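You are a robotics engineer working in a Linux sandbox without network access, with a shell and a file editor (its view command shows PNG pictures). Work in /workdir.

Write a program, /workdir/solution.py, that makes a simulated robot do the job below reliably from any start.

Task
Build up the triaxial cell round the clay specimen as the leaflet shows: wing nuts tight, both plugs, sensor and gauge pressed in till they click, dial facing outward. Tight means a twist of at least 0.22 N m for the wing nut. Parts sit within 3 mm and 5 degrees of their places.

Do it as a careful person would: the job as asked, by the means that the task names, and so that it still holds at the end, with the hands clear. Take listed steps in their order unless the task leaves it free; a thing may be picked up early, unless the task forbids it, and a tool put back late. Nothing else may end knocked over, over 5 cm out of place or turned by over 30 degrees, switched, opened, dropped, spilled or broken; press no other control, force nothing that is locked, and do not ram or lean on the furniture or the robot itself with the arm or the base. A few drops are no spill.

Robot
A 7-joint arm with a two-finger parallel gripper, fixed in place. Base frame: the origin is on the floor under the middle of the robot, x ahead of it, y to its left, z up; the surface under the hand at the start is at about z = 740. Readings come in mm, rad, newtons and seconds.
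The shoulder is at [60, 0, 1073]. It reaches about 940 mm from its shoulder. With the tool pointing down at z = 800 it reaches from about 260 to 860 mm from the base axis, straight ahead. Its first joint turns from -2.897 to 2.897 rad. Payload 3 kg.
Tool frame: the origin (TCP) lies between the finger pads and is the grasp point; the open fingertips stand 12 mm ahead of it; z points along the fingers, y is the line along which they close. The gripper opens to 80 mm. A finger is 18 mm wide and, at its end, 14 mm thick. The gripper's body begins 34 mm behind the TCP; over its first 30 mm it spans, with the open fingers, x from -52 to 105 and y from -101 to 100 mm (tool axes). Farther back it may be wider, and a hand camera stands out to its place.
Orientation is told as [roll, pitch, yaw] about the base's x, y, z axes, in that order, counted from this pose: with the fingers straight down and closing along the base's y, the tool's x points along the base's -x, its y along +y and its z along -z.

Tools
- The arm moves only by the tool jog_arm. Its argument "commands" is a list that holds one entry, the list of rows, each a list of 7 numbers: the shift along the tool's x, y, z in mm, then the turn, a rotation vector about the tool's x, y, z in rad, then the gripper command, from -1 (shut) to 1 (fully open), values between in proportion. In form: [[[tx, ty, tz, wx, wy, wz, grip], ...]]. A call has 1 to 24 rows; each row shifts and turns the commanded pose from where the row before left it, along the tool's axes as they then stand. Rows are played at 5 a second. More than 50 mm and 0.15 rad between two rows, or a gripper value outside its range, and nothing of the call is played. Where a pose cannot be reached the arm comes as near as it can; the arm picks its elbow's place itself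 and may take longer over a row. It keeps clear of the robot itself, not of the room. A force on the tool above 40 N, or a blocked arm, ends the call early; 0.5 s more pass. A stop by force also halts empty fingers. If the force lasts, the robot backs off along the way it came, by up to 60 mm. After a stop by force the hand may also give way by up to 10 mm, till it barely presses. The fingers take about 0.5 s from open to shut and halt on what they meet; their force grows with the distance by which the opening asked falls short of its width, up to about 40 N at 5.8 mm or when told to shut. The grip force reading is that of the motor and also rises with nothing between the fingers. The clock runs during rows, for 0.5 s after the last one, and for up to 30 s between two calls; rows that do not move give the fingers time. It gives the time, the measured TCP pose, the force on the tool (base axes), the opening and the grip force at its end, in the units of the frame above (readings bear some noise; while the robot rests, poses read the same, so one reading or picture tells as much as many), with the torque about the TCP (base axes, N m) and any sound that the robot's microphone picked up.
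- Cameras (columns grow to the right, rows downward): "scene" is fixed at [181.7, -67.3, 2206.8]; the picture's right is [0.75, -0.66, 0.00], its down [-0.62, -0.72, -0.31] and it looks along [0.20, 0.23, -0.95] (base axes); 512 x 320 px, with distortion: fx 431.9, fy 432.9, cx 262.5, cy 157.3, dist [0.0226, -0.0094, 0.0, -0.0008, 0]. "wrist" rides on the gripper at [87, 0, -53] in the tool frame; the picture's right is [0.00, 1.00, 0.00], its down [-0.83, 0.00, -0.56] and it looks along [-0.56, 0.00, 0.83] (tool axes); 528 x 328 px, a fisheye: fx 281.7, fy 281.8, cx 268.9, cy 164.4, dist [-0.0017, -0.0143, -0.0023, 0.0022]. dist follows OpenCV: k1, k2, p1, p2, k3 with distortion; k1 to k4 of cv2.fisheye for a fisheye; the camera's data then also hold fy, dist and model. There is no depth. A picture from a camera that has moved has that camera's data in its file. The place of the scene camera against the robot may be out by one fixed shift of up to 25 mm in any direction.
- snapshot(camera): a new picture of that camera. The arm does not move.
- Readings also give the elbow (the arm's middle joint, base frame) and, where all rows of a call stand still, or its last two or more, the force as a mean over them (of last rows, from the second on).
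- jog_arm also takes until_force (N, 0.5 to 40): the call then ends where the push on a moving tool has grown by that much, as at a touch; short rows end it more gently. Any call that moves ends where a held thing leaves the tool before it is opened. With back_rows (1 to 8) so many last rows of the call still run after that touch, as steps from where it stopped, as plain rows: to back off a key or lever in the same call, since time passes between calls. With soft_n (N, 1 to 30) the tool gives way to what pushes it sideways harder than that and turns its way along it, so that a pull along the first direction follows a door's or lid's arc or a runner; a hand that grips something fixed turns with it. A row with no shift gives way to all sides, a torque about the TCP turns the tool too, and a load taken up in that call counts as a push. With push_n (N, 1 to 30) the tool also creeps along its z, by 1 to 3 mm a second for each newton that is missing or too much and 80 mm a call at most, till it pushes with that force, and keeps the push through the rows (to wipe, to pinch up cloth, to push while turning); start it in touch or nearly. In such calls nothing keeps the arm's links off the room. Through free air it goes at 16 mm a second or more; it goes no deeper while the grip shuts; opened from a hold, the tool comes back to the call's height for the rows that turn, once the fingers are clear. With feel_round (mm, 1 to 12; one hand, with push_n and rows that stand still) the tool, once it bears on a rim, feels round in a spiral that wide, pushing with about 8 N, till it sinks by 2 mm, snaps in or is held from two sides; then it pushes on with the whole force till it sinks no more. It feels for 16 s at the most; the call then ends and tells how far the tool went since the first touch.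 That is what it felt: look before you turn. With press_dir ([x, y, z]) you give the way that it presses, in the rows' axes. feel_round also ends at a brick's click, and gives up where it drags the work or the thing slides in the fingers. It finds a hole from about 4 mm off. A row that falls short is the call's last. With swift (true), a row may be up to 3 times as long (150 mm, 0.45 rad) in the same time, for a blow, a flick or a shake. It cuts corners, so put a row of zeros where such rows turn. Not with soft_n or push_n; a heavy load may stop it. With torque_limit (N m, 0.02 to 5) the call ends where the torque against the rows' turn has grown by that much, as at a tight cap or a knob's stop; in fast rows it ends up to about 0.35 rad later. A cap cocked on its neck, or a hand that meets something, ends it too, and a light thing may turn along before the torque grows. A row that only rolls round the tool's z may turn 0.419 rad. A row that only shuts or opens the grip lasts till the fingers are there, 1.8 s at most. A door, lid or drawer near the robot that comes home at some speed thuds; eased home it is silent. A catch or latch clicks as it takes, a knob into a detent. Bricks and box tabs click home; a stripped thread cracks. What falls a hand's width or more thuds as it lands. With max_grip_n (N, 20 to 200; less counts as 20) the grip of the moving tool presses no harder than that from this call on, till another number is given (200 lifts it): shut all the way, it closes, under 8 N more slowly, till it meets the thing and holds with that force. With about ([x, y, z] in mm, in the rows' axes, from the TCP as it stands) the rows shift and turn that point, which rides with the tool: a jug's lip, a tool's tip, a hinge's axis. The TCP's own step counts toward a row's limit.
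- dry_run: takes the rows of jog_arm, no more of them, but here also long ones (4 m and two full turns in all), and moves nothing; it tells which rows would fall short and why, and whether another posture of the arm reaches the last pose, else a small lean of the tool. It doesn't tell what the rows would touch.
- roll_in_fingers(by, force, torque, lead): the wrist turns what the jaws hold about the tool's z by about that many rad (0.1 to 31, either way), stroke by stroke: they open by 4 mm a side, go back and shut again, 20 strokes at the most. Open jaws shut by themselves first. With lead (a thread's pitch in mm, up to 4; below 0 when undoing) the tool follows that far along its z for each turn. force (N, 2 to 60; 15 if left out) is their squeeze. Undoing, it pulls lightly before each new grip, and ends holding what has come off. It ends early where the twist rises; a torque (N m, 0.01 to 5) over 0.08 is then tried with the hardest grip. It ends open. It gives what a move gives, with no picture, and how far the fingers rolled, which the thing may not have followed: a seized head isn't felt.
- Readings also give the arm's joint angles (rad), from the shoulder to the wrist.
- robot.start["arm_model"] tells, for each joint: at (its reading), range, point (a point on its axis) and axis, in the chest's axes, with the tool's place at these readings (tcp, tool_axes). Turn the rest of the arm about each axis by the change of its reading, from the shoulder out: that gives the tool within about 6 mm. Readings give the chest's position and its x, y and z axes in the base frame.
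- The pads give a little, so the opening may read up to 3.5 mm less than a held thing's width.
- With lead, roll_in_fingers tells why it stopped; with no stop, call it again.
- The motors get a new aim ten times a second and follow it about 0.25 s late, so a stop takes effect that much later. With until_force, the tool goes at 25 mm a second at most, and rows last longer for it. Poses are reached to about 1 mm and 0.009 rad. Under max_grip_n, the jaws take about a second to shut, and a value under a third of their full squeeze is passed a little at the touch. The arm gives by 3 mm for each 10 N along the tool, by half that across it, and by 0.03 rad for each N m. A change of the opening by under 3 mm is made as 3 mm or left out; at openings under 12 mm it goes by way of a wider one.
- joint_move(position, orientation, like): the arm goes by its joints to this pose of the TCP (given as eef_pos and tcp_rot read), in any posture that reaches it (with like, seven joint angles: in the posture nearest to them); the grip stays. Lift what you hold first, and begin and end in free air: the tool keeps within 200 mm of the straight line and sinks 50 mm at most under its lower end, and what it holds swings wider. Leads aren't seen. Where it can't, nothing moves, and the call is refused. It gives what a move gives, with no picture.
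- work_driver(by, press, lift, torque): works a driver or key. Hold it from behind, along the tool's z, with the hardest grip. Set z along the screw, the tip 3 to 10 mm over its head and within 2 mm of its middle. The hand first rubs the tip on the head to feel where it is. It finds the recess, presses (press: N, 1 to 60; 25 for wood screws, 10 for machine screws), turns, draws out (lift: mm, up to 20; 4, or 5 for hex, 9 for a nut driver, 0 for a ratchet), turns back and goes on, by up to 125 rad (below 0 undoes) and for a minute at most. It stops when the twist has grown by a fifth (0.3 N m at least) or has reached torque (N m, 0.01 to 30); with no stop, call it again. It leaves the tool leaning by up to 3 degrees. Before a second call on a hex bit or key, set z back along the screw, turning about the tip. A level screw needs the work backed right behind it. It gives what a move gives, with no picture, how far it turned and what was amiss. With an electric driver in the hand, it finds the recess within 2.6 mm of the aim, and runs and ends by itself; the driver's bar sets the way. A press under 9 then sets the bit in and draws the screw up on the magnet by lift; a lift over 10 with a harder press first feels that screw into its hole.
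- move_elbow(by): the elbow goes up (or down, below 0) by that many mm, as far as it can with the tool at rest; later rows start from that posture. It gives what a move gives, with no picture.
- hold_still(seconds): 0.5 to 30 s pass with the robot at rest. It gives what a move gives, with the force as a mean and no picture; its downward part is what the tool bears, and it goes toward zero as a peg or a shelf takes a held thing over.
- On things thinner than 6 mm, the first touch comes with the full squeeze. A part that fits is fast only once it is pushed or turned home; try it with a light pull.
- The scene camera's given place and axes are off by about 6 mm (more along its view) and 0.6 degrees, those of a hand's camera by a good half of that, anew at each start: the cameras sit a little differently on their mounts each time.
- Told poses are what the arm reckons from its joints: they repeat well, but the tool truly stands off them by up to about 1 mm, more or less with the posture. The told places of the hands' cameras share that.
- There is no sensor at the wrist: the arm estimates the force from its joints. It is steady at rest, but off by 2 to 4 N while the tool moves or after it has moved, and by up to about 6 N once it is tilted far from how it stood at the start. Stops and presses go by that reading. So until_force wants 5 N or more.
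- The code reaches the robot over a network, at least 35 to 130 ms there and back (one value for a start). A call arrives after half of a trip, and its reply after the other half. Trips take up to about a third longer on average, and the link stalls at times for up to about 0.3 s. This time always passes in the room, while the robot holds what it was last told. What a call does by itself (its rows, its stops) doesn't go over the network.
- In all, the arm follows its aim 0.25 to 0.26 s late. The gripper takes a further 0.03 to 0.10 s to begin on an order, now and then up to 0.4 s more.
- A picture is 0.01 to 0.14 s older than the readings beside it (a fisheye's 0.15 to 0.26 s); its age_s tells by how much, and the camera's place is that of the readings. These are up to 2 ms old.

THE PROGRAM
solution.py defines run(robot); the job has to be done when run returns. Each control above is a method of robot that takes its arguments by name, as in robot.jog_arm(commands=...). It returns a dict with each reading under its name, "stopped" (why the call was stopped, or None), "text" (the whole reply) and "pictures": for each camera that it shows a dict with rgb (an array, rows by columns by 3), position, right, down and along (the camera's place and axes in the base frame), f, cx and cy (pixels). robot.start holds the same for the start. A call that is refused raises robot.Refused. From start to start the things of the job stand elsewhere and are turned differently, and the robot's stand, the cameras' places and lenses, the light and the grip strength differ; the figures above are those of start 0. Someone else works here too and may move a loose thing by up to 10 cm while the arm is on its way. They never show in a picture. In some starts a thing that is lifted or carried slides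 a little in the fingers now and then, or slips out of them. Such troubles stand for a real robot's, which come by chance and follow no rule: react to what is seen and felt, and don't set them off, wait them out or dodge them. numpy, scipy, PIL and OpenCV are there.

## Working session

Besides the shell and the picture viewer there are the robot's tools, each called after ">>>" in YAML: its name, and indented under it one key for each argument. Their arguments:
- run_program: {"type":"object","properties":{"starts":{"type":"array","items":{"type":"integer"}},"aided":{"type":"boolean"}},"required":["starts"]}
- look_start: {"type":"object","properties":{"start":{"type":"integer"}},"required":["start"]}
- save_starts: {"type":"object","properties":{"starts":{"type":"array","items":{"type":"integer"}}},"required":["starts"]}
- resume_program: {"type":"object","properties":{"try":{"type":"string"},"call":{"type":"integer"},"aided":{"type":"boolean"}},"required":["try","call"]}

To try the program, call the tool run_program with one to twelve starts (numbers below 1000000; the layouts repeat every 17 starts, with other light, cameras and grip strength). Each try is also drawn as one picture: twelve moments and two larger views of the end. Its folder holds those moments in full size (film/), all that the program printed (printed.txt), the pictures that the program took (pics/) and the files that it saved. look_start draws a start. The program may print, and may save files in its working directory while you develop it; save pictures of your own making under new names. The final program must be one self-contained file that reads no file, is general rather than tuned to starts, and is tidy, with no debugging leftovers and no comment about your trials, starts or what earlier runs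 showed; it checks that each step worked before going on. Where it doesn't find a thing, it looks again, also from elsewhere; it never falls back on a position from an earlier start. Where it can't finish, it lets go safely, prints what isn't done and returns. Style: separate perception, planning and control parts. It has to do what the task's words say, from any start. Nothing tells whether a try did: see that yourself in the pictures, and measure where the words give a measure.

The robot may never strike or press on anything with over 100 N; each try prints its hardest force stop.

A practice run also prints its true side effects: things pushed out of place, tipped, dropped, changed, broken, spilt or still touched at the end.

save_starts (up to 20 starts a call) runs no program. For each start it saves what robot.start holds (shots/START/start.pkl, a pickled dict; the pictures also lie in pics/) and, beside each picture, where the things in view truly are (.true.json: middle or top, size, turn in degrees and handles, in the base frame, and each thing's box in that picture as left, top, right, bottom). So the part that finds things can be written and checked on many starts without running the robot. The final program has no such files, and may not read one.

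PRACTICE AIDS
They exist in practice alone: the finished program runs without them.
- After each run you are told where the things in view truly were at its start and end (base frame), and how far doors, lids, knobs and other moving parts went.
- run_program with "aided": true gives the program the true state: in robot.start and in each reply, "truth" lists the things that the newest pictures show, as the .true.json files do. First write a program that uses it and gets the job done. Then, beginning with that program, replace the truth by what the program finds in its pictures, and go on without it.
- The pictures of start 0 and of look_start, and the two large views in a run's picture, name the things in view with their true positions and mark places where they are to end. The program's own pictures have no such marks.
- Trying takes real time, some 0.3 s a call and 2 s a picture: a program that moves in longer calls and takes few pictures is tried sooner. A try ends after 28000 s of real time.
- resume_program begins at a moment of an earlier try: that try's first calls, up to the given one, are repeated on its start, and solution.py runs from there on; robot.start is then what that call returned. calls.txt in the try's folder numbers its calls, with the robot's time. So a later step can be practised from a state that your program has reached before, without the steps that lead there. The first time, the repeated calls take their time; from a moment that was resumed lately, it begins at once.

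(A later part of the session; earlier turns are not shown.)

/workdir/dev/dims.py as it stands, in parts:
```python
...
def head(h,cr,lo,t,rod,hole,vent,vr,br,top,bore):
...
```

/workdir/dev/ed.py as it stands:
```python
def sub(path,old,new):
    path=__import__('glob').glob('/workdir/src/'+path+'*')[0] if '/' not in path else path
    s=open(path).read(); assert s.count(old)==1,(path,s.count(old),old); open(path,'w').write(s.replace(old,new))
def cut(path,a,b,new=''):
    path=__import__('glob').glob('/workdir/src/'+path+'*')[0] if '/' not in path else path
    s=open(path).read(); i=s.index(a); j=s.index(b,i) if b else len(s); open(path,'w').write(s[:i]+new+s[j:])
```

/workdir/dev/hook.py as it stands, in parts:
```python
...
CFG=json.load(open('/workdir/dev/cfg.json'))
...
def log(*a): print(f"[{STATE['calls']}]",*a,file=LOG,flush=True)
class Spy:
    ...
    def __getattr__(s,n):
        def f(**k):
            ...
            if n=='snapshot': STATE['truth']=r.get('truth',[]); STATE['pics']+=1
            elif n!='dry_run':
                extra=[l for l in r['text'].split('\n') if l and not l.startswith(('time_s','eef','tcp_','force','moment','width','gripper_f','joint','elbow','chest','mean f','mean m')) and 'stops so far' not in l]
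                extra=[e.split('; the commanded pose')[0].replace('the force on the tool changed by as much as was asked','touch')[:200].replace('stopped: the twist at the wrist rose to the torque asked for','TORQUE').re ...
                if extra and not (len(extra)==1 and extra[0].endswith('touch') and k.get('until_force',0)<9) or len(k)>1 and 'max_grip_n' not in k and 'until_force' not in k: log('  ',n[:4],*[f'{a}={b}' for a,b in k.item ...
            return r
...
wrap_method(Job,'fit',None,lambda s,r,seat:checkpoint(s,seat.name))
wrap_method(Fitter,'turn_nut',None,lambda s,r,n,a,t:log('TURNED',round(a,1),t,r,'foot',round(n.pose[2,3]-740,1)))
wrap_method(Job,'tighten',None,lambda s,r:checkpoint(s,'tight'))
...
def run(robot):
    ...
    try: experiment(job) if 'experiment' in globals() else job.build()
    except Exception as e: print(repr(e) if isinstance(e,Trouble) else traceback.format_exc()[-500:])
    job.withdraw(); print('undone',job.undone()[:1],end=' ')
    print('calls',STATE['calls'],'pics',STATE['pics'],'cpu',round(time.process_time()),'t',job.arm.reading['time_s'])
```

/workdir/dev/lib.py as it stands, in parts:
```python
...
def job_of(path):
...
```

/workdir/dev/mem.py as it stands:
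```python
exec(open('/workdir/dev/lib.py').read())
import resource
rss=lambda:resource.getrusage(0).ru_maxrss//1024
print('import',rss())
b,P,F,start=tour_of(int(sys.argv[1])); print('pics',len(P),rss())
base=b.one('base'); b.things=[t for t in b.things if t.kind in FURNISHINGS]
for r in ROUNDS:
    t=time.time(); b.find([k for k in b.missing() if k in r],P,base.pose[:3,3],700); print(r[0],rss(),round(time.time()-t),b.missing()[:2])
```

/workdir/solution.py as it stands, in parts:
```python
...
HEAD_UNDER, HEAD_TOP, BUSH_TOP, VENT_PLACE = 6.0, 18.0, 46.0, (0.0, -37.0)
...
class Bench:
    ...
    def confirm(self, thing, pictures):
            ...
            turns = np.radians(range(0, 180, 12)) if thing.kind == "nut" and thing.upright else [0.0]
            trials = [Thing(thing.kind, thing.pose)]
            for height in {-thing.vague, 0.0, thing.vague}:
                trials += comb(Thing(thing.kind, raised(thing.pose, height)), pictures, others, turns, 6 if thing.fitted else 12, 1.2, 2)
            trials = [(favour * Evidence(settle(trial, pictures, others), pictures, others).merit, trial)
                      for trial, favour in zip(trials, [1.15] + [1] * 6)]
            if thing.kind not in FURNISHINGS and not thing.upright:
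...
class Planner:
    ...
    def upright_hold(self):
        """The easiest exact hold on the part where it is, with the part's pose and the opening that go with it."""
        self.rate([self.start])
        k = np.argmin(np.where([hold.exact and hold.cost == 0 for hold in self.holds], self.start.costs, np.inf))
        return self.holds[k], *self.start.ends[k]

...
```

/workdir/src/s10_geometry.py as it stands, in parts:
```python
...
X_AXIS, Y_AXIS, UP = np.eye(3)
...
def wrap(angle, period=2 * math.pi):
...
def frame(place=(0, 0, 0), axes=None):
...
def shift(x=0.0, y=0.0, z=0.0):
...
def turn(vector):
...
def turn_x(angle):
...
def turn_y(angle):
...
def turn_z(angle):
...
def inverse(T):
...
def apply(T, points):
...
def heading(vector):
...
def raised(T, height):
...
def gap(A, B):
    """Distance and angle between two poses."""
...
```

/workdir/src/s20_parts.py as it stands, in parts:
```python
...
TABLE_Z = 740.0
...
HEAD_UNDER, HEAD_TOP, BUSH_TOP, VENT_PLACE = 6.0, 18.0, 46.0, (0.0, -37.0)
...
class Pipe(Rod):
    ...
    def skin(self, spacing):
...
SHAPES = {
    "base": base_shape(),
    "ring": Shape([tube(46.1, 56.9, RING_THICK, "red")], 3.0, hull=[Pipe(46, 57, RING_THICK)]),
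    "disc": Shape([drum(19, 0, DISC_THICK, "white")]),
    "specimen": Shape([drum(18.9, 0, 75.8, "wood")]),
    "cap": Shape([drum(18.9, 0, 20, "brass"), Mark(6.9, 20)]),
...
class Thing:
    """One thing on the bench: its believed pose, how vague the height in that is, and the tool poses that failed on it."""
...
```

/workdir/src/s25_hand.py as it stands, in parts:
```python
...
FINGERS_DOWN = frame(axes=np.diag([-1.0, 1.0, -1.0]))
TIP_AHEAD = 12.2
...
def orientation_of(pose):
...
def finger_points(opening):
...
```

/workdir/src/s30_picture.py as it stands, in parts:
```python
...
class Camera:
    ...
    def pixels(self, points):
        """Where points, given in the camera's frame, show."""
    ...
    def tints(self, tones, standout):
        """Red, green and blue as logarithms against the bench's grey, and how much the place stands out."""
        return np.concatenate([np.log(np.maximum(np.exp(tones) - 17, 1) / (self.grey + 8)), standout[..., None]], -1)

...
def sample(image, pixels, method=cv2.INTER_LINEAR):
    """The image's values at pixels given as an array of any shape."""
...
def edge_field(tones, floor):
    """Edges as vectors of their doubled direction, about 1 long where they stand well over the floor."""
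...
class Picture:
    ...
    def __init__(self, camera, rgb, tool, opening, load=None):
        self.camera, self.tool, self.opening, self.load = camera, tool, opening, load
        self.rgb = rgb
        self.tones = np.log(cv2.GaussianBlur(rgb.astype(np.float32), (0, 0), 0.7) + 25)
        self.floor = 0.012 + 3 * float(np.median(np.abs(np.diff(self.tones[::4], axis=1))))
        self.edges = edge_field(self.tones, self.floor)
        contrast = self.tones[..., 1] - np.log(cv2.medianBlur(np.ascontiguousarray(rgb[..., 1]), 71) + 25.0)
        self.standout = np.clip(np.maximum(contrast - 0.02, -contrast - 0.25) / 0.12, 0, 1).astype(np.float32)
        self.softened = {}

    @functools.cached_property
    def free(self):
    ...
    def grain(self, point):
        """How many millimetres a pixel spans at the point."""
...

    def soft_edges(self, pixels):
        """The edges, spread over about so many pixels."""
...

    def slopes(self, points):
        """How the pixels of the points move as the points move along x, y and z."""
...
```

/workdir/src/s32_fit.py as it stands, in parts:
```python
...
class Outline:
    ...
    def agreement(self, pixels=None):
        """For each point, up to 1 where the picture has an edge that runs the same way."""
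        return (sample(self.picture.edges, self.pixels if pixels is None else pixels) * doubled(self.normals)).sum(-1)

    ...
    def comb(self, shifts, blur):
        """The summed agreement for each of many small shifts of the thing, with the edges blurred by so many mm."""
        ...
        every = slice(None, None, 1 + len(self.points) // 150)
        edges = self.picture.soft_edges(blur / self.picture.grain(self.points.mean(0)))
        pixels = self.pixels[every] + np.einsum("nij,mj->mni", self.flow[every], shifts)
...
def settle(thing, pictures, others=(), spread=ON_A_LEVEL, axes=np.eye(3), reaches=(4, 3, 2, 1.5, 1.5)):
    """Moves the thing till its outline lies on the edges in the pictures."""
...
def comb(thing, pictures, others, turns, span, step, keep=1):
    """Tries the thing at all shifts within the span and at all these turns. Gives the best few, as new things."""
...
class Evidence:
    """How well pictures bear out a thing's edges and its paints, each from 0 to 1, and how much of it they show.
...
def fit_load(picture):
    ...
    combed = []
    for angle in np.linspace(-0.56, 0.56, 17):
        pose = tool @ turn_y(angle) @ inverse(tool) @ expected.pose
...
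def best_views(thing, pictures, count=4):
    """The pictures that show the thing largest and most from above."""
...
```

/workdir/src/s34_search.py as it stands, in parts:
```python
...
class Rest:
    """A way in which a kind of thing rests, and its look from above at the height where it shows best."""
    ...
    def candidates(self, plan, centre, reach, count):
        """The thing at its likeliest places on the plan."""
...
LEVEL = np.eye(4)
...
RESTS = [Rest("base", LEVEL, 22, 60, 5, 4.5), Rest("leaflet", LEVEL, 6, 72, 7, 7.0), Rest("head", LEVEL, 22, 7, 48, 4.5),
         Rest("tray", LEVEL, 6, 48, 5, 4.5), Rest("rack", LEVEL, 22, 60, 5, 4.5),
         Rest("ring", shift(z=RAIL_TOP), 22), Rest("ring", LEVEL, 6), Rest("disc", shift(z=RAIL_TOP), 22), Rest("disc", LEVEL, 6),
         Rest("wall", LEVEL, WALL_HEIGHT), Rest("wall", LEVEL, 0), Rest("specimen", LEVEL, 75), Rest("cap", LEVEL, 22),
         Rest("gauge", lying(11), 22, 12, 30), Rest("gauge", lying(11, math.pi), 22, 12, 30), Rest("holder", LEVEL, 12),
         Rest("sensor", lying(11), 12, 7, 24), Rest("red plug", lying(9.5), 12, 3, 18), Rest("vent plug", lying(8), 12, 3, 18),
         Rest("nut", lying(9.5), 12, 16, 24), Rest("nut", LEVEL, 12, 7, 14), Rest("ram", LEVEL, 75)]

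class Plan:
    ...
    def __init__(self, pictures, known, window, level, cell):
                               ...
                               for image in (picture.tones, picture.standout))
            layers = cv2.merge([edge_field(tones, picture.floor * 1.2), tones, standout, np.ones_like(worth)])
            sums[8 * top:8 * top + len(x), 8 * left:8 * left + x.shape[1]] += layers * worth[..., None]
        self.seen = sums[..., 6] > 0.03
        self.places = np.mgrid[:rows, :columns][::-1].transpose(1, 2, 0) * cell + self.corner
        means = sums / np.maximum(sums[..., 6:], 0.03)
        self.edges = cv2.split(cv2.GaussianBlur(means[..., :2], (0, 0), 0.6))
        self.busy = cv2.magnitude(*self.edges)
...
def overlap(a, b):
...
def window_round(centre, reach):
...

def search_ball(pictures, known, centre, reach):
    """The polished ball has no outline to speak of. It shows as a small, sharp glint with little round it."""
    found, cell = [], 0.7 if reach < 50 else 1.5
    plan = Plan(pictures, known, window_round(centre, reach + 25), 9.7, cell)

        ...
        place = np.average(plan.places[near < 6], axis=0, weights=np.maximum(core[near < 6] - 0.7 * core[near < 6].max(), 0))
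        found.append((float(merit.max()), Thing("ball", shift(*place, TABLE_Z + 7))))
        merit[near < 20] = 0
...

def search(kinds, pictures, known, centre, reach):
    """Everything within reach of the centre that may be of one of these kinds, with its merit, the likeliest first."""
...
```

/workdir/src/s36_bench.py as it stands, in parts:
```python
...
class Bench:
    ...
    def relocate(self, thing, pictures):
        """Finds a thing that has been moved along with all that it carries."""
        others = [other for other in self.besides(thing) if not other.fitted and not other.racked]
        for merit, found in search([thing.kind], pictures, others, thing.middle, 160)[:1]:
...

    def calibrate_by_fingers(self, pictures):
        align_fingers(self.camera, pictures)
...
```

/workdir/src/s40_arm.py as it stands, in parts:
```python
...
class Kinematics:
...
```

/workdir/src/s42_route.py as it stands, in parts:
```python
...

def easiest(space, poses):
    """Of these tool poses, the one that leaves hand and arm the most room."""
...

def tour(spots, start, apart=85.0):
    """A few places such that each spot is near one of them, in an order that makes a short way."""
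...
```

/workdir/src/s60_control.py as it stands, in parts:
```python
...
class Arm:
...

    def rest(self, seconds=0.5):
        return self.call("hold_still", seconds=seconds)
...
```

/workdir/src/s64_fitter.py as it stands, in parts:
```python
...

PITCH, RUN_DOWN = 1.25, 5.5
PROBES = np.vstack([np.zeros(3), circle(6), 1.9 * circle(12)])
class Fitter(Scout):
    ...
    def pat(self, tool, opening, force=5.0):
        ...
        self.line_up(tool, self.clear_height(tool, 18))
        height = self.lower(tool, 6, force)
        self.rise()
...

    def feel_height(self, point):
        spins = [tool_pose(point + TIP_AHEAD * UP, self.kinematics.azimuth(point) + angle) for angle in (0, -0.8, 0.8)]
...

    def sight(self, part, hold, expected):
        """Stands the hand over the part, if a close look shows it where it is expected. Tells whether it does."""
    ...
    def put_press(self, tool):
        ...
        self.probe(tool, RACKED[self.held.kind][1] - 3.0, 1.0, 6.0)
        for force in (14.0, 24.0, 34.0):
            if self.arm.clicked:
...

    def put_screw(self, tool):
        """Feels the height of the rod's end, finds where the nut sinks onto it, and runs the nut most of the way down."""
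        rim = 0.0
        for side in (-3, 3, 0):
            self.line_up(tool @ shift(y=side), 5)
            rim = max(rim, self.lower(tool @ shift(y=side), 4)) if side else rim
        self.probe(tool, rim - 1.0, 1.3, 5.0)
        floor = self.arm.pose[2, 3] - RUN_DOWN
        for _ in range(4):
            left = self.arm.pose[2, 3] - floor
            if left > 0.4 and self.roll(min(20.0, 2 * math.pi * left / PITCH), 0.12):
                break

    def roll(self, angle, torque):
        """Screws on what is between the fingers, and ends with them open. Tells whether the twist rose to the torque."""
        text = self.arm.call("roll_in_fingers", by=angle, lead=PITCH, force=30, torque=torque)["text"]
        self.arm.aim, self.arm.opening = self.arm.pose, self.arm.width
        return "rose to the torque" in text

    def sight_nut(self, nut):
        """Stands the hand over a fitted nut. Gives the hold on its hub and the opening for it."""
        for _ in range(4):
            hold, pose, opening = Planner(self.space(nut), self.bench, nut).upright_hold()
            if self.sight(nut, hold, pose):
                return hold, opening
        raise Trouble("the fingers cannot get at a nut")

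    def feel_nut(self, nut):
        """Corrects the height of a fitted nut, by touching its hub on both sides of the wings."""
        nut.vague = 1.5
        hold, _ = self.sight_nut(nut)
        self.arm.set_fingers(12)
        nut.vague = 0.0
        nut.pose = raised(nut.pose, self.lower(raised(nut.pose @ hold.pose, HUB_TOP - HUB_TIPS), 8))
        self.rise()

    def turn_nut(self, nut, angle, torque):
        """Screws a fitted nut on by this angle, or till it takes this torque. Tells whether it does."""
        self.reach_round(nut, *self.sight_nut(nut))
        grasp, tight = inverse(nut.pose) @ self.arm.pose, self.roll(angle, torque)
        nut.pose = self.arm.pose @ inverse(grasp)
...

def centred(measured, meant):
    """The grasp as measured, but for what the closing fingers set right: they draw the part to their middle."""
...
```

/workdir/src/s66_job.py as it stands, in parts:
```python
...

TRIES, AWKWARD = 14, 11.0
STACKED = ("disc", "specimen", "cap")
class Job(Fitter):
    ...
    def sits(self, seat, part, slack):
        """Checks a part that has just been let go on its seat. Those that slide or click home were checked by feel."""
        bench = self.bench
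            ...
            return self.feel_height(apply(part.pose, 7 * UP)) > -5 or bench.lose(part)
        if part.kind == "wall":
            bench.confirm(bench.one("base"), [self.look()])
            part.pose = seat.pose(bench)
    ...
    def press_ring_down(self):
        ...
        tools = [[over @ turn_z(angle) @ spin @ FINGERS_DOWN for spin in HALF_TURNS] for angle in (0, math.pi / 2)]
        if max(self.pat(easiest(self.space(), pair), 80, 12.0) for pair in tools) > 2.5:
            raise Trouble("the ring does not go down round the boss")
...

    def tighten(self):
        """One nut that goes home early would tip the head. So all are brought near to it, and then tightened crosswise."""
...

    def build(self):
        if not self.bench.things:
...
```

```bash
cd /workdir; cp -r src src_ctx7; cat > /tmp/e1.py <<'E'
exec(open('/workdir/dev/ed.py').read())
# ---- memory
cut('s30','        self.rgb = rgb\n','    @functools.cached_property','''        self.rgb = rgb
        self.tones = np.log(cv2.GaussianBlur(rgb.astype(np.float32), (0, 0), 0.7) + 25)
        self.floor = 0.012 + 3 * float(np.median(np.abs(np.diff(self.tones[::4], axis=1))))
        contrast = self.tones[..., 1] - np.log(cv2.medianBlur(np.ascontiguousarray(rgb[..., 1]), 71) + 25.0)
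        self.standout = (255 * np.clip(np.maximum(contrast - 0.02, -contrast - 0.25) / 0.12, 0, 1)).astype(np.uint8)

''')
sub('s30','standout[..., None]], -1)','standout[..., None] / np.float32(255)], -1)')
cut('s30','    def soft_edges(self','    def slopes','''    @functools.lru_cache(maxsize=28)
    def edges(self, width=0.0):
        """The edges, spread over so many pixels."""
        if not width:
            return edge_field(self.tones, self.floor)
        return cv2.GaussianBlur(self.edges() * self.free[..., None], (0, 0), width)

''')
sub('s32','sample(self.picture.edges, self','sample(self.picture.edges(), self')
sub('s32','self.picture.soft_edges(blur / self.picture.grain(self.points.mean(0)))','self.picture.edges(max(1, round(2 * blur / self.picture.grain(self.points.mean(0)))) / 2)')
sub('s34','tones, standout, np.ones_like(worth)]','tones, standout.astype(np.float32), np.ones_like(worth)]')
cut('s34','        self.places = np.mgrid[:rows','        self.edges = cv2.split','''        self.places = np.dstack(np.meshgrid(*(np.float32(low + cell * np.arange(count)) for low, count in zip(self.corner, (columns, rows)))))
        means = np.divide(sums, np.maximum(sums[..., 6:], 0.03), out=sums)
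''')
cut('s34','def search(kinds','@@@' and '','''def refined(rest, rough, pictures, known):
    """The poses near a rough one in which the thing fits the pictures best, with their merits."""
    views, span = best_views(rough, pictures), 4 + min(0.8 * rest.size, 18) * (len(rest.turns) > 1)
    if not views:
        return
    for thing in comb(rough, views[:3], known, rest.turns, span, 0.5 + 0.55 * rest.cell, 1 + len(rest.turns) // 12):
        if len(rest.turns) > 1:
            thing = comb(thing, views[:3], known, np.diff(rest.turns[:2]) * np.linspace(-0.7, 0.7, 5), 3, 1)[0]
        settle(thing, views, known, reaches=(rest.cell + 0.6, 2, 1.5))
        if all(overlap(thing, other) < 4 for other in known):
            yield Evidence(thing, views, known).merit, thing


def search(kinds, pictures, known, centre, reach, floor=0.0, rests=RESTS):
    """Everything within reach of the centre that may be of one of these kinds, with its merit, the likeliest first.

    The floor is the height over the bench of what the things rest on.
    """
    if kinds == ["ball"]:
        return search_ball(pictures, known, centre, reach, floor)
    found, window = [], window_round(centre, reach + max(SHAPES[kind].size for kind in kinds))
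    rests = [rest for rest in rests if rest.kind in kinds]
    for level, cell in {(rest.level, rest.cell) for rest in rests}:
        plan = Plan(pictures, known, window, floor + level, cell)
        for rest in (rest for rest in rests if (rest.level, rest.cell) == (level, cell)):
            for rough in rest.candidates(plan, centre, reach, 2 + 3 * kinds.count(rest.kind) + 4 * (len(rest.turns) < 9)):
                found += refined(rest, Thing(rest.kind, raised(rough.pose, floor)), pictures, known)
        del plan
    return sorted(found, key=lambda pair: -pair[0])
''')
sub('s34','def search_ball(pictures, known, centre, reach):','def search_ball(pictures, known, centre, reach, floor=0.0):')
sub('s34','reach + 25), 9.7, cell)','reach + 25), floor + 9.7, cell)')
sub('s34','shift(*place, TABLE_Z + 7)','shift(*place, TABLE_Z + floor + 7)')
sub('s34','Rest("nut", LEVEL, 12, 7, 14),','Rest("nut", shift(z=14.1) @ turn_x(2.09), 12, 16, 24),\n         Rest("nut", LEVEL, 12, 7, 14),')
E
python3 /tmp/e1.py; python3 dev/mem.py 57
```

```text
import 92
pics 29 185
base 185 0 ['head', 'ring']
leaflet 238 4 ['disc', 'disc']
disc 269 19 ['wall', 'nut']
wall 275 25 ['ram', 'ball']
ram 275 1 ['ball']
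ball 332 1 []
```

```bash
cd /workdir; cat > /tmp/e2.py <<'E'
exec(open('/workdir/dev/ed.py').read())
# ---- arm: rolls
sub('s60','''    def rest(self, seconds=0.5):''','''    def roll(self, angle, opening, pace=0.41, **options):
        """Sets the fingers and then rolls the tool about its z. Gives how far it got."""
        count, start, self.opening = math.ceil(abs(angle) / pace), self.pose, opening
        if not self.jog([LEVEL] + [turn_z(angle / count)] * count, **options):
            return angle
        return angle / 2 + wrap(heading((inverse(start) @ self.pose)[:3, 0]) - angle / 2)

    def rest(self, seconds=0.5):''')
# ---- touches
cut('s42','def easiest(','def tour(','''def easiest(space, poses, opening):
    """Of these tool poses, the one that leaves fingers, hand and arm the most room just over it, and leans the least."""
    poses = np.array(poses)
    q, room = space.kinematics.reach(poses)
    grades = space.grade(lifted(poses, np.full(len(poses), 3.0)), finger_points(opening))
    return poses[np.argmax(2 * np.sqrt(grades) + 10 * np.minimum(room, 0.4) - 5 * (space.arm_lack(q) > -5) - 8 * poses[:, 2, 2])]


def touching(point):
    """Poses in which the shut fingers touch a point from above: with their ends, or leaning, with an edge."""
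    return [frame(point) @ turn_z(angle) @ turn_y(lean) @ FINGERS_DOWN @ shift(-8.8 * np.sign(lean), 0, -TIP_AHEAD)
            for angle in np.radians(range(0, 360, 30)) for lean in (0, -0.3, 0.3, -0.6, 0.6)]


''')
cut('s64','    def feel_height(self','    def sight(self','''    def feel_height(self, point, force=5.0):
        return self.pat(easiest(self.space(), touching(point), 0), 0, force)

''')
sub('s64','height = self.lower(tool, 6, force)','height = self.lower(tool, 5 + force / 2.5, force)')
sub('s66','self.pat(easiest(self.space(), pair), 80, 12.0)','self.pat(easiest(self.space(), pair, 80), 80, 12.0)')
cut('s64','        for force in (14.0','    def put_screw','''        for force in (16.0, 26.0, 34.0):
            if not self.arm.clicked:
                self.arm.feel(raised(self.arm.aim, tool[2, 3] - self.arm.aim[2, 3] - 14), force, 1.5)
                log("pressed", force, round(self.arm.pose[2, 3] - tool[2, 3], 1), self.arm.clicked)

''')
cut('s64','    def put_screw','def centred(','''    def put_screw(self, tool):
        """Feels the height of the rod's end, finds where the nut sinks onto it, and starts it on the thread."""
        rim = 0.0
        for side in (-3, 3, 0):
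            self.line_up(tool @ shift(y=side), 5)
            rim = max(rim, self.lower(tool @ shift(y=side), 4)) if side else rim
        self.probe(tool, rim - 1.0, 1.3, 5.0)
        if CFG.get("grip", [1] * 4)[sum(t.fitted for t in self.bench.all("nut"))]:
            self.arm.follow([raised(self.arm.aim, -1.2)])
            self.spin(2 * math.pi, 0.0, 0.0, FAST, 0.3)

    def spin(self, angle, opening, lash, pace, torque):
        """Turns a nut on, stroke by stroke, by this angle or till it takes this torque. Gives the angle that is left.

        The fingers stand round its hub at this opening, and must roll by the lash before the nut goes along.
        """
        left, top = angle + lash, self.kinematics.high[6] - 1.0
        while left > 0.01:
            if self.arm.joints[6] > top - min(left, 1.0):
                self.arm.roll(-math.pi - 0.3 * lash, PAST_THE_WINGS)
                left += 0.3 * lash
            stroke = min(left, top - self.arm.joints[6], 23 * pace)
            left -= self.arm.roll(stroke, opening, pace, torque_limit=torque)
            if self.arm.reading["stopped"]:
                break
        return left

    def sight_nut(self, nut):
        """Stands the hand over a nut on its rod. Gives the pose in which the fingers would stand round its hub."""
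        for _ in range(5):
            hold, pose, _ = Planner(self.space(nut), self.bench, nut).upright_hold()
            if self.sight(nut, hold, pose):
                return nut.pose @ hold.pose
        raise Trouble("the fingers cannot get at a nut")

    def straddle(self, tool):
        """Puts the fingers down on both sides of a nut's hub, just off the head. Gives the height at which they met it."""
        self.arm.set_fingers(ROUND_THE_HUB)
        self.lower(tool, 16)
        height = self.arm.pose[2, 3]
        self.arm.follow([raised(self.arm.aim, 3.0)])
        return height

    def turn_nut(self, nut, angle, pace, torque):
        """Pushes a straddled nut round by its wings, and lets it go again. Tells how far it went."""
        left = self.spin(angle, ROUND_THE_HUB, LASH, pace, torque)
        if left > 0.01 and CFG.get("probe"): probe_torque(self, nut)
        self.arm.roll(-LASH, 34.0)
        across = self.arm.pose[:3, 0] * (1, 1, 0)
        nut.pose = frame(nut.pose[:3, 3] - PITCH * (angle - left) / (2 * math.pi) * UP) @ turn_z(heading(across))
        return angle - left

    def run_down(self, nut):
        """Runs a nut down till it is nearly home. How far that is, the fingers feel on its hub and on the head."""
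        tool, plays = self.sight_nut(nut), []
        for _ in range(5):
            self.arm.set_fingers(12)
            self.lower(raised(tool, HUB_TOP - HUB_TIPS), 12)
            hub = self.arm.pose[2, 3]
            self.arm.follow([raised(self.arm.aim, 2.0)])
            plays.append(hub - HUB_TOP - self.straddle(tool))
            log("play", round(plays[-1], 2))
            if not -1.5 < plays[-1] < 10.5:
                break
            nut.pose = raised(nut.pose, self.bench.one("head").pose[2, 3] + HEAD_TOP + plays[-1] - nut.pose[2, 3])
            if plays[-1] < PLAY + 0.5:
                self.rise()
                return True
            self.turn_nut(nut, 2 * math.pi * (plays[-1] - PLAY) / PITCH, FAST, 0.3)
            tool = frame(self.arm.aim[:3, 3] + (nut.pose[2, 3] + HUB_TIPS + TIP_AHEAD - self.arm.aim[2, 3]) * UP, self.arm.aim[:3, :3])
            self.arm.move(raised(tool, HUB_TOP + 2))
        self.rise()
        return False


''')
sub('s64','PITCH, RUN_DOWN = 1.25, 5.5','''PITCH, PLAY = 1.25, 0.9
ROUND_THE_HUB, PAST_THE_WINGS, LASH = 24.0, 58.0, 0.79
FAST, SLOW = 0.41, 0.05''')
sub('s66','''        if part.kind == "wall":
            bench.confirm''','''        if part.kind == "nut":
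            with contextlib.suppress(Missing):
                return self.run_down(part)
            return bench.lose(part)
        if part.kind in RACKED:
            return self.pressed_home(seat, part)
        if part.kind == "wall":
            bench.confirm''')
sub('s66','"""Checks a part that has just been let go on its seat. Those that slide or click home were checked by feel."""','"""Checks a part that has just been let go on its seat, and finishes what is left to do on it."""')
cut('s66','    def tighten(self):','    def build(self)','''    def pressed_home(self, seat, part):
        """Feels whether the ram stands at its height. A push fit that has not clicked yet is pressed on its top."""
        top = apply(part.pose, (0, 0, part.shape.skin[:, 2].max()))
        if seat.way == "slide":
            return abs(self.feel_height(top)) < 2.5 or self.bench.lose(part)
        if not self.arm.clicked and self.feel_height(top, 36.0) < -5:
            return self.bench.lose(part)
        return self.arm.clicked

    def tighten(self):
        """Goes round the nuts crosswise, till none of them gives way any more."""
        nuts, gave = [seat.part for seat in self.seats if seat.kind == "nut"], []
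        for nut in nuts * 6:
            try:
                self.straddle(self.sight_nut(nut))
                gave.append(self.turn_nut(nut, 4 * math.pi, SLOW, TORQUE))
                self.rise()
            except Trouble:
                gave.append(math.inf)
                self.rise()
                self.look_round(nut.middle)
            if len(gave) > 4 and max(gave[-4:]) < 0.3:
                self.tight = True
                return
        raise Trouble("the nuts do not get tight")

''')
sub('s66','TRIES, AWKWARD = 14, 11.0','TRIES, AWKWARD, TORQUE = 14, 11.0, 0.3')
cut('s36','        others = [other for other in self.besides(thing) if not other.fitted and not other.racked]','    def calibrate_by_fingers','''        mark = next((head for head in self.all("head") if head.fitted and thing.kind == "base"), thing)
        others = [other for other in self.besides(thing) if not other.fitted and not other.racked]
        for merit, found in search([mark.kind], pictures, others, mark.middle, 160, mark.pose[2, 3] - TABLE_Z)[:1]:
            poses = [found.pose @ turn_z(k * math.pi / 2) for k in range(1 if mark is thing else 4)]
            if merit > 0.08:
                self.move(mark, min(poses, key=lambda pose: gap(pose, mark.pose)[1]))

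''')
sub('s36','"""Finds a thing that has been moved along with all that it carries."""','"""Finds a thing that has been moved along with all that it carries. A closed cell shows best by its head."""')
sub('s32','np.linspace(-0.56, 0.56, 17)','np.linspace(-0.63, 0.63, 19)')
# hook
H='/workdir/dev/hook.py'
sub(H,"lambda s,r,n,a,t:log('TURNED',round(a,1),t,r,'foot',round(n.pose[2,3]-740,1)))","lambda s,r,n,a,p,t:log('TURNED',round(r,2),'of',round(a,1),'foot',round(n.pose[2,3]-740,1)))\n"+'''def probe_torque(s,nut):
    a=s.arm; M=lambda r:r['moment'][2]; Y=lambda:round(wrap(heading((inverse(p0)@a.pose)[:3,0])),3); p0=a.pose
    nut.probed=getattr(nut,'probed',0)+1
    STATE['quiet']=1; out=[M(a.reading),'rest',M(a.rest(1)),M(a.rest(1))]
    if nut.probed==1: log(a.reading['text'][:420].replace('\\n','|'))
    a.roll(-0.25,ROUND_THE_HUB,0.05); out+=['back',M(a.rest(1))]; a.roll(0.1,ROUND_THE_HUB,0.05); m0=M(a.rest(1)); out+=['fwd',m0]
    if nut.probed in CFG['probe']:
        for k in range(22):
            a.roll(0.026,ROUND_THE_HUB,0.05); m=M(a.rest(0.5))-m0; out.append(f"{Y()}:{m:.2f}")
            if abs(m)>0.4: break
    else: a.roll(0.08,ROUND_THE_HUB,0.05)
    STATE['quiet']=0; log('PROBE',*out)''')
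sub(H,"elif n!='dry_run':","elif n!='dry_run' and not STATE.get('quiet'):\n                if r['time_s']>CFG.get('cap',4200) and not STATE.get('capped'): STATE['capped']=1; raise KeyError('time cap')")
sub(H,"if extra and not (len(extra)==1 and extra[0].endswith('touch') and k.get('until_force',0)<9) or len(k)>1 and 'max_grip_n' not in k and 'until_force' not in k:","if extra and not (len(extra)==1 and extra[0].endswith('touch') and k.get('until_force',0)<9) or len(k)>1 and 'max_grip_n' not in k and 'until_force' not in k and ('torque_limit' not in k or CFG.get('strokes')):")
sub(H,"except Exception as e: print(repr(e) if isinstance(e,Trouble)","except Exception as e: print(repr(e) if isinstance(e,Trouble) or STATE.get('capped')")
sub(H,"'cpu',round(time.process_time()),'t',job","'cpu',round(time.process_time()),'mb',__import__('resource').getrusage(0).ru_maxrss//1024,'t',job")
E
python3 /tmp/e2.py; grep -n "vague" src/*; cat dev/build.py
```

```text
src/s20_parts.py:127:    """One thing on the bench: its believed pose, how vague the height in that is, and the tool poses that failed on it."""
src/s20_parts.py:131:        self.merit, self.vague, self.fitted, self.racked, self.shunned = 0.0, 0.0, False, False, []
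src/s36_bench.py:100:            for height in {-thing.vague, 0.0, thing.vague}:
import glob,sys
parts=[open(f).read().strip('\n') for f in sorted(glob.glob('/workdir/src/s*.py'))]
parts+=[open(f).read().strip('\n') for f in sys.argv[1:]]
src='\n\n\n'.join(parts)+'\n'
compile(src,'solution.py','exec')
open('/workdir/solution.py','w').write(src)
```

```bash
cd /workdir; cat > /tmp/e3.py <<'E'
exec(open('/workdir/dev/ed.py').read())
sub('s20','its believed pose, how vague the height in that is, and the tool poses that failed on it.','its believed pose, how well it showed, and the tool poses that failed on it.')
sub('s20','self.merit, self.vague, self.fitted, self.racked, self.shunned = 0.0, 0.0, False, False, []','self.merit, self.fitted, self.racked, self.shunned = 0.0, False, False, []')
cut('s36','            trials = [Thing(thing.kind, thing.pose)]\n','            trials = [(favour','''            trials = [Thing(thing.kind, thing.pose), *comb(thing, pictures, others, turns, 6 if thing.fitted else 12, 1.2, 2)]
''')
sub('s36','[1.15] + [1] * 6','(1.15, 1, 1)')
cut('s64','    def sight_nut(self','def centred(','''    def sight_nut(self, nut):
        """Stands the hand over a nut on its rod, square to its wings."""
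        for _ in range(5):
            if self.sight(nut, *Planner(self.space(nut), self.bench, nut).upright_hold()):
                return
        raise Trouble("the fingers cannot get at a nut")

    def at_level(self, height):
        """The tool's present pose, but with the fingertips at this height."""
        return raised(self.arm.aim, height + TIP_AHEAD - self.arm.aim[2, 3])

    def turn_nut(self, nut, angle, pace, torque):
        """From over a nut, pushes it round by its wings. Tells how far it went."""
        self.arm.set_fingers(ROUND_THE_HUB)
        if self.lower(self.at_level(self.bench.one("head").pose[2, 3] + HEAD_TOP + 4)) > 2.5:
            raise Trouble("the fingers do not get round a nut")
        turned = angle - self.spin(angle, ROUND_THE_HUB, LASH, pace, torque)
        if turned < angle - 0.01 and CFG.get("probe"): probe_torque(self, nut)
        self.arm.roll(-LASH, 34.0)
        nut.pose = frame(nut.pose[:3, 3] - PITCH * turned / (2 * math.pi) * UP) @ turn_z(heading(self.arm.pose[:3, 0]))
        return turned

    def run_down(self, nut):
        """Runs a nut down till it is nearly home, which the fingers feel on its hub. Tells whether it is."""
        self.sight_nut(nut)
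        for _ in range(5):
            self.arm.set_fingers(12)
            nut.pose = raised(nut.pose, self.lower(self.at_level(nut.pose[2, 3] + HUB_TOP), 10))
            self.arm.follow([raised(self.arm.aim, 2.0)])
            play = nut.pose[2, 3] - self.bench.one("head").pose[2, 3] - HEAD_TOP
            log("play", round(play, 2))
            if not PLAY + 0.5 < play < 10.5:
                break
            self.turn_nut(nut, 2 * math.pi * (play - PLAY) / PITCH, FAST, 0.3)
            self.arm.move(self.at_level(nut.pose[2, 3] + HUB_TOP + 9))
        self.rise()
        return -1.5 < play <= PLAY + 0.5


''')
sub('s66','                self.straddle(self.sight_nut(nut))\n','                self.sight_nut(nut)\n')
sub('s66','''        if part.kind == "nut":
''','''        if part.kind == "head":
            height = self.feel_height(apply(part.pose, BUSH_TOP * UP))
            part.pose = raised(part.pose, height)
            return abs(height) < 3 or bench.lose(part)
        if part.kind == "nut":
''')
sub('s52','''with the part's pose and the opening that go with it."""''','''with the part's pose that goes with it."""''')
sub('s52','return self.holds[k], *self.start.ends[k]','return self.holds[k], self.start.ends[k][0]')
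E
python3 /tmp/e3.py
echo '{"save":true,"grip":[1,0,1,0],"probe":[1,3],"strokes":1,"cap":3600}' > dev/cfg.json; python3 dev/build.py dev/hook.py; python3 -c "
import solution" ; rm -f log.txt; python3 -m pyflakes solution.py 2>/dev/null | head
```

```text
(no output)
```

```bash
cd /workdir; cat > dev/mock.py <<'E'
exec(open('/workdir/dev/lib.py').read())
CFG={}; log=lambda *a:print('  ',*a)
job=job_of('036_start63/cp487.pkl'); kin=job.kinematics
class Fake:
    Refused=RuntimeError; T=job.arm.aim; q=kin.reach([T])[0][0]; w=80; n=0
    def rd(s): return dict(eef_pos=s.T[:3,3].tolist(),tcp_rot=orientation_of(s.T).tolist(),width=s.w,text='',stopped=None,**{'joint angles':s.q.tolist()})
    def jog_arm(s,commands,**k):
        s.n+=1; assert len(commands[0])<=24
        for r in commands[0]: s.T=s.T@frame(r[:3])@turn(r[3:6]); s.w=40*(r[6]+1); s.q=kin.solve([s.T],s.q,8)[0][0]
        if 'torque_limit' in k: print('stroke',len(commands[0]),round(s.q[6],2),end='; ')
        return s.rd()
    def dry_run(s,commands): return {}
    def hold_still(s,seconds): return s.rd()
f=Fake(); job.arm.robot=f; job.arm.reading=f.rd()
b=job.bench; nut=[t for t in b.all('nut') if t.fitted][0]
job.look=lambda:None; b.confirm=lambda *a:True
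job.sight_nut(nut); print(job.turn_nut(nut,20,FAST,0.3), f.T[:3,3], nut.pose[:3,3]); print(job.turn_nut(nut,4,SLOW,0.3)); job.rise(); print(job.run_down(nut))
for s in job.seats:
    if not s.part or s.kind=='nut':
        t=Thing(s.kind,s.pose(b)); t.fitted=True; b.things.append(t)
for t in b.things[-5:]:
    t0=time.time(); P=easiest(job.space(),touching(apply(t.pose,(0,0,t.shape.skin[:,2].max()))),0)
    print(t.kind,P[2,2],job.space().grade(np.array([raised(P,3)]),finger_points(0)),kin.reach([P])[1],time.time()-t0)
print(job.feel_height(apply(b.one('head').pose,BUSH_TOP*UP)))
E
python3 dev/mock.py
```

```text
stroke 8 1.06; stroke 10 1.05; stroke 10 1.05; stroke 10 1.05; stroke 10 1.05; stroke 10 1.05; stroke 8 0.43; 20.0 [596.82 -74.   940.2 ] [596.84 -74.12 922.02]
stroke 24 0.8; stroke 24 -1.43; stroke 24 -0.28; stroke 24 0.87; stroke 15 -1.84; 4.0
   play -12.77
FalseTraceback (most recent call last):
  File "/workdir/dev/mock.py", line 22, in <module>
    t0=time.time(); P=easiest(job.space(),touching(apply(t.pose,(0,0,t.shape.skin[:,2].max()))),0)
                              ~~~~~~~~~^^
  File "/workdir/src/s62_scout.py", line 17, in space
    headroom = max([80.0] + [float(np.ptp(SHAPES[kind].skin[:, 2])) for kind in loose + self.bench.missing()])
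                                                                                        ~~~~~~~~~~~~~~~~~~^^
  File "/workdir/src/s36_bench.py", line 56, in missing
    kinds.remove(thing.kind)
    ~~~~~~~~~~~~^^^^^^^^^^^^
ValueError: list.remove(x): x not in list
```

```bash
cd /workdir; sed -i 's/^for s in job.seats:/b.things=[t for t in b.things if t.fitted and t.kind!="nut" or t.kind in FURNISHINGS]\nfor s in job.seats:/' dev/mock.py; python3 dev/mock.py | tail -7
```

```text
False
vent plug -1.0 [3] [0.67] 0.12142133712768555
ram -1.0 [4] [0.67] 0.12173080444335938
red plug -0.955336489125606 [0] [1.01] 0.1223134994506836
gauge -1.0 [0] [0.76] 0.12677264213562012
sensor -1.0 [0] [0.59] 0.1280667781829834
-7.0
```

```bash
cd /workdir; sed -i 's/shift(-8.8 \* np.sign(lean), 0, -TIP_AHEAD)/shift(8.8 * np.sign(lean), 0, -TIP_AHEAD)/' src/s42*; python3 dev/mock.py | tail -6; python3 dev/build.py dev/hook.py
```

```text
vent plug -1.0 [3] [0.67] 0.14030027389526367
ram -1.0 [4] [0.67] 0.13971471786499023
red plug -0.955336489125606 [3] [1.07] 0.12821173667907715
gauge -0.955336489125606 [4] [0.88] 0.1396927833557129
sensor -0.955336489125606 [3] [0.71] 0.13031935691833496
-7.0
```

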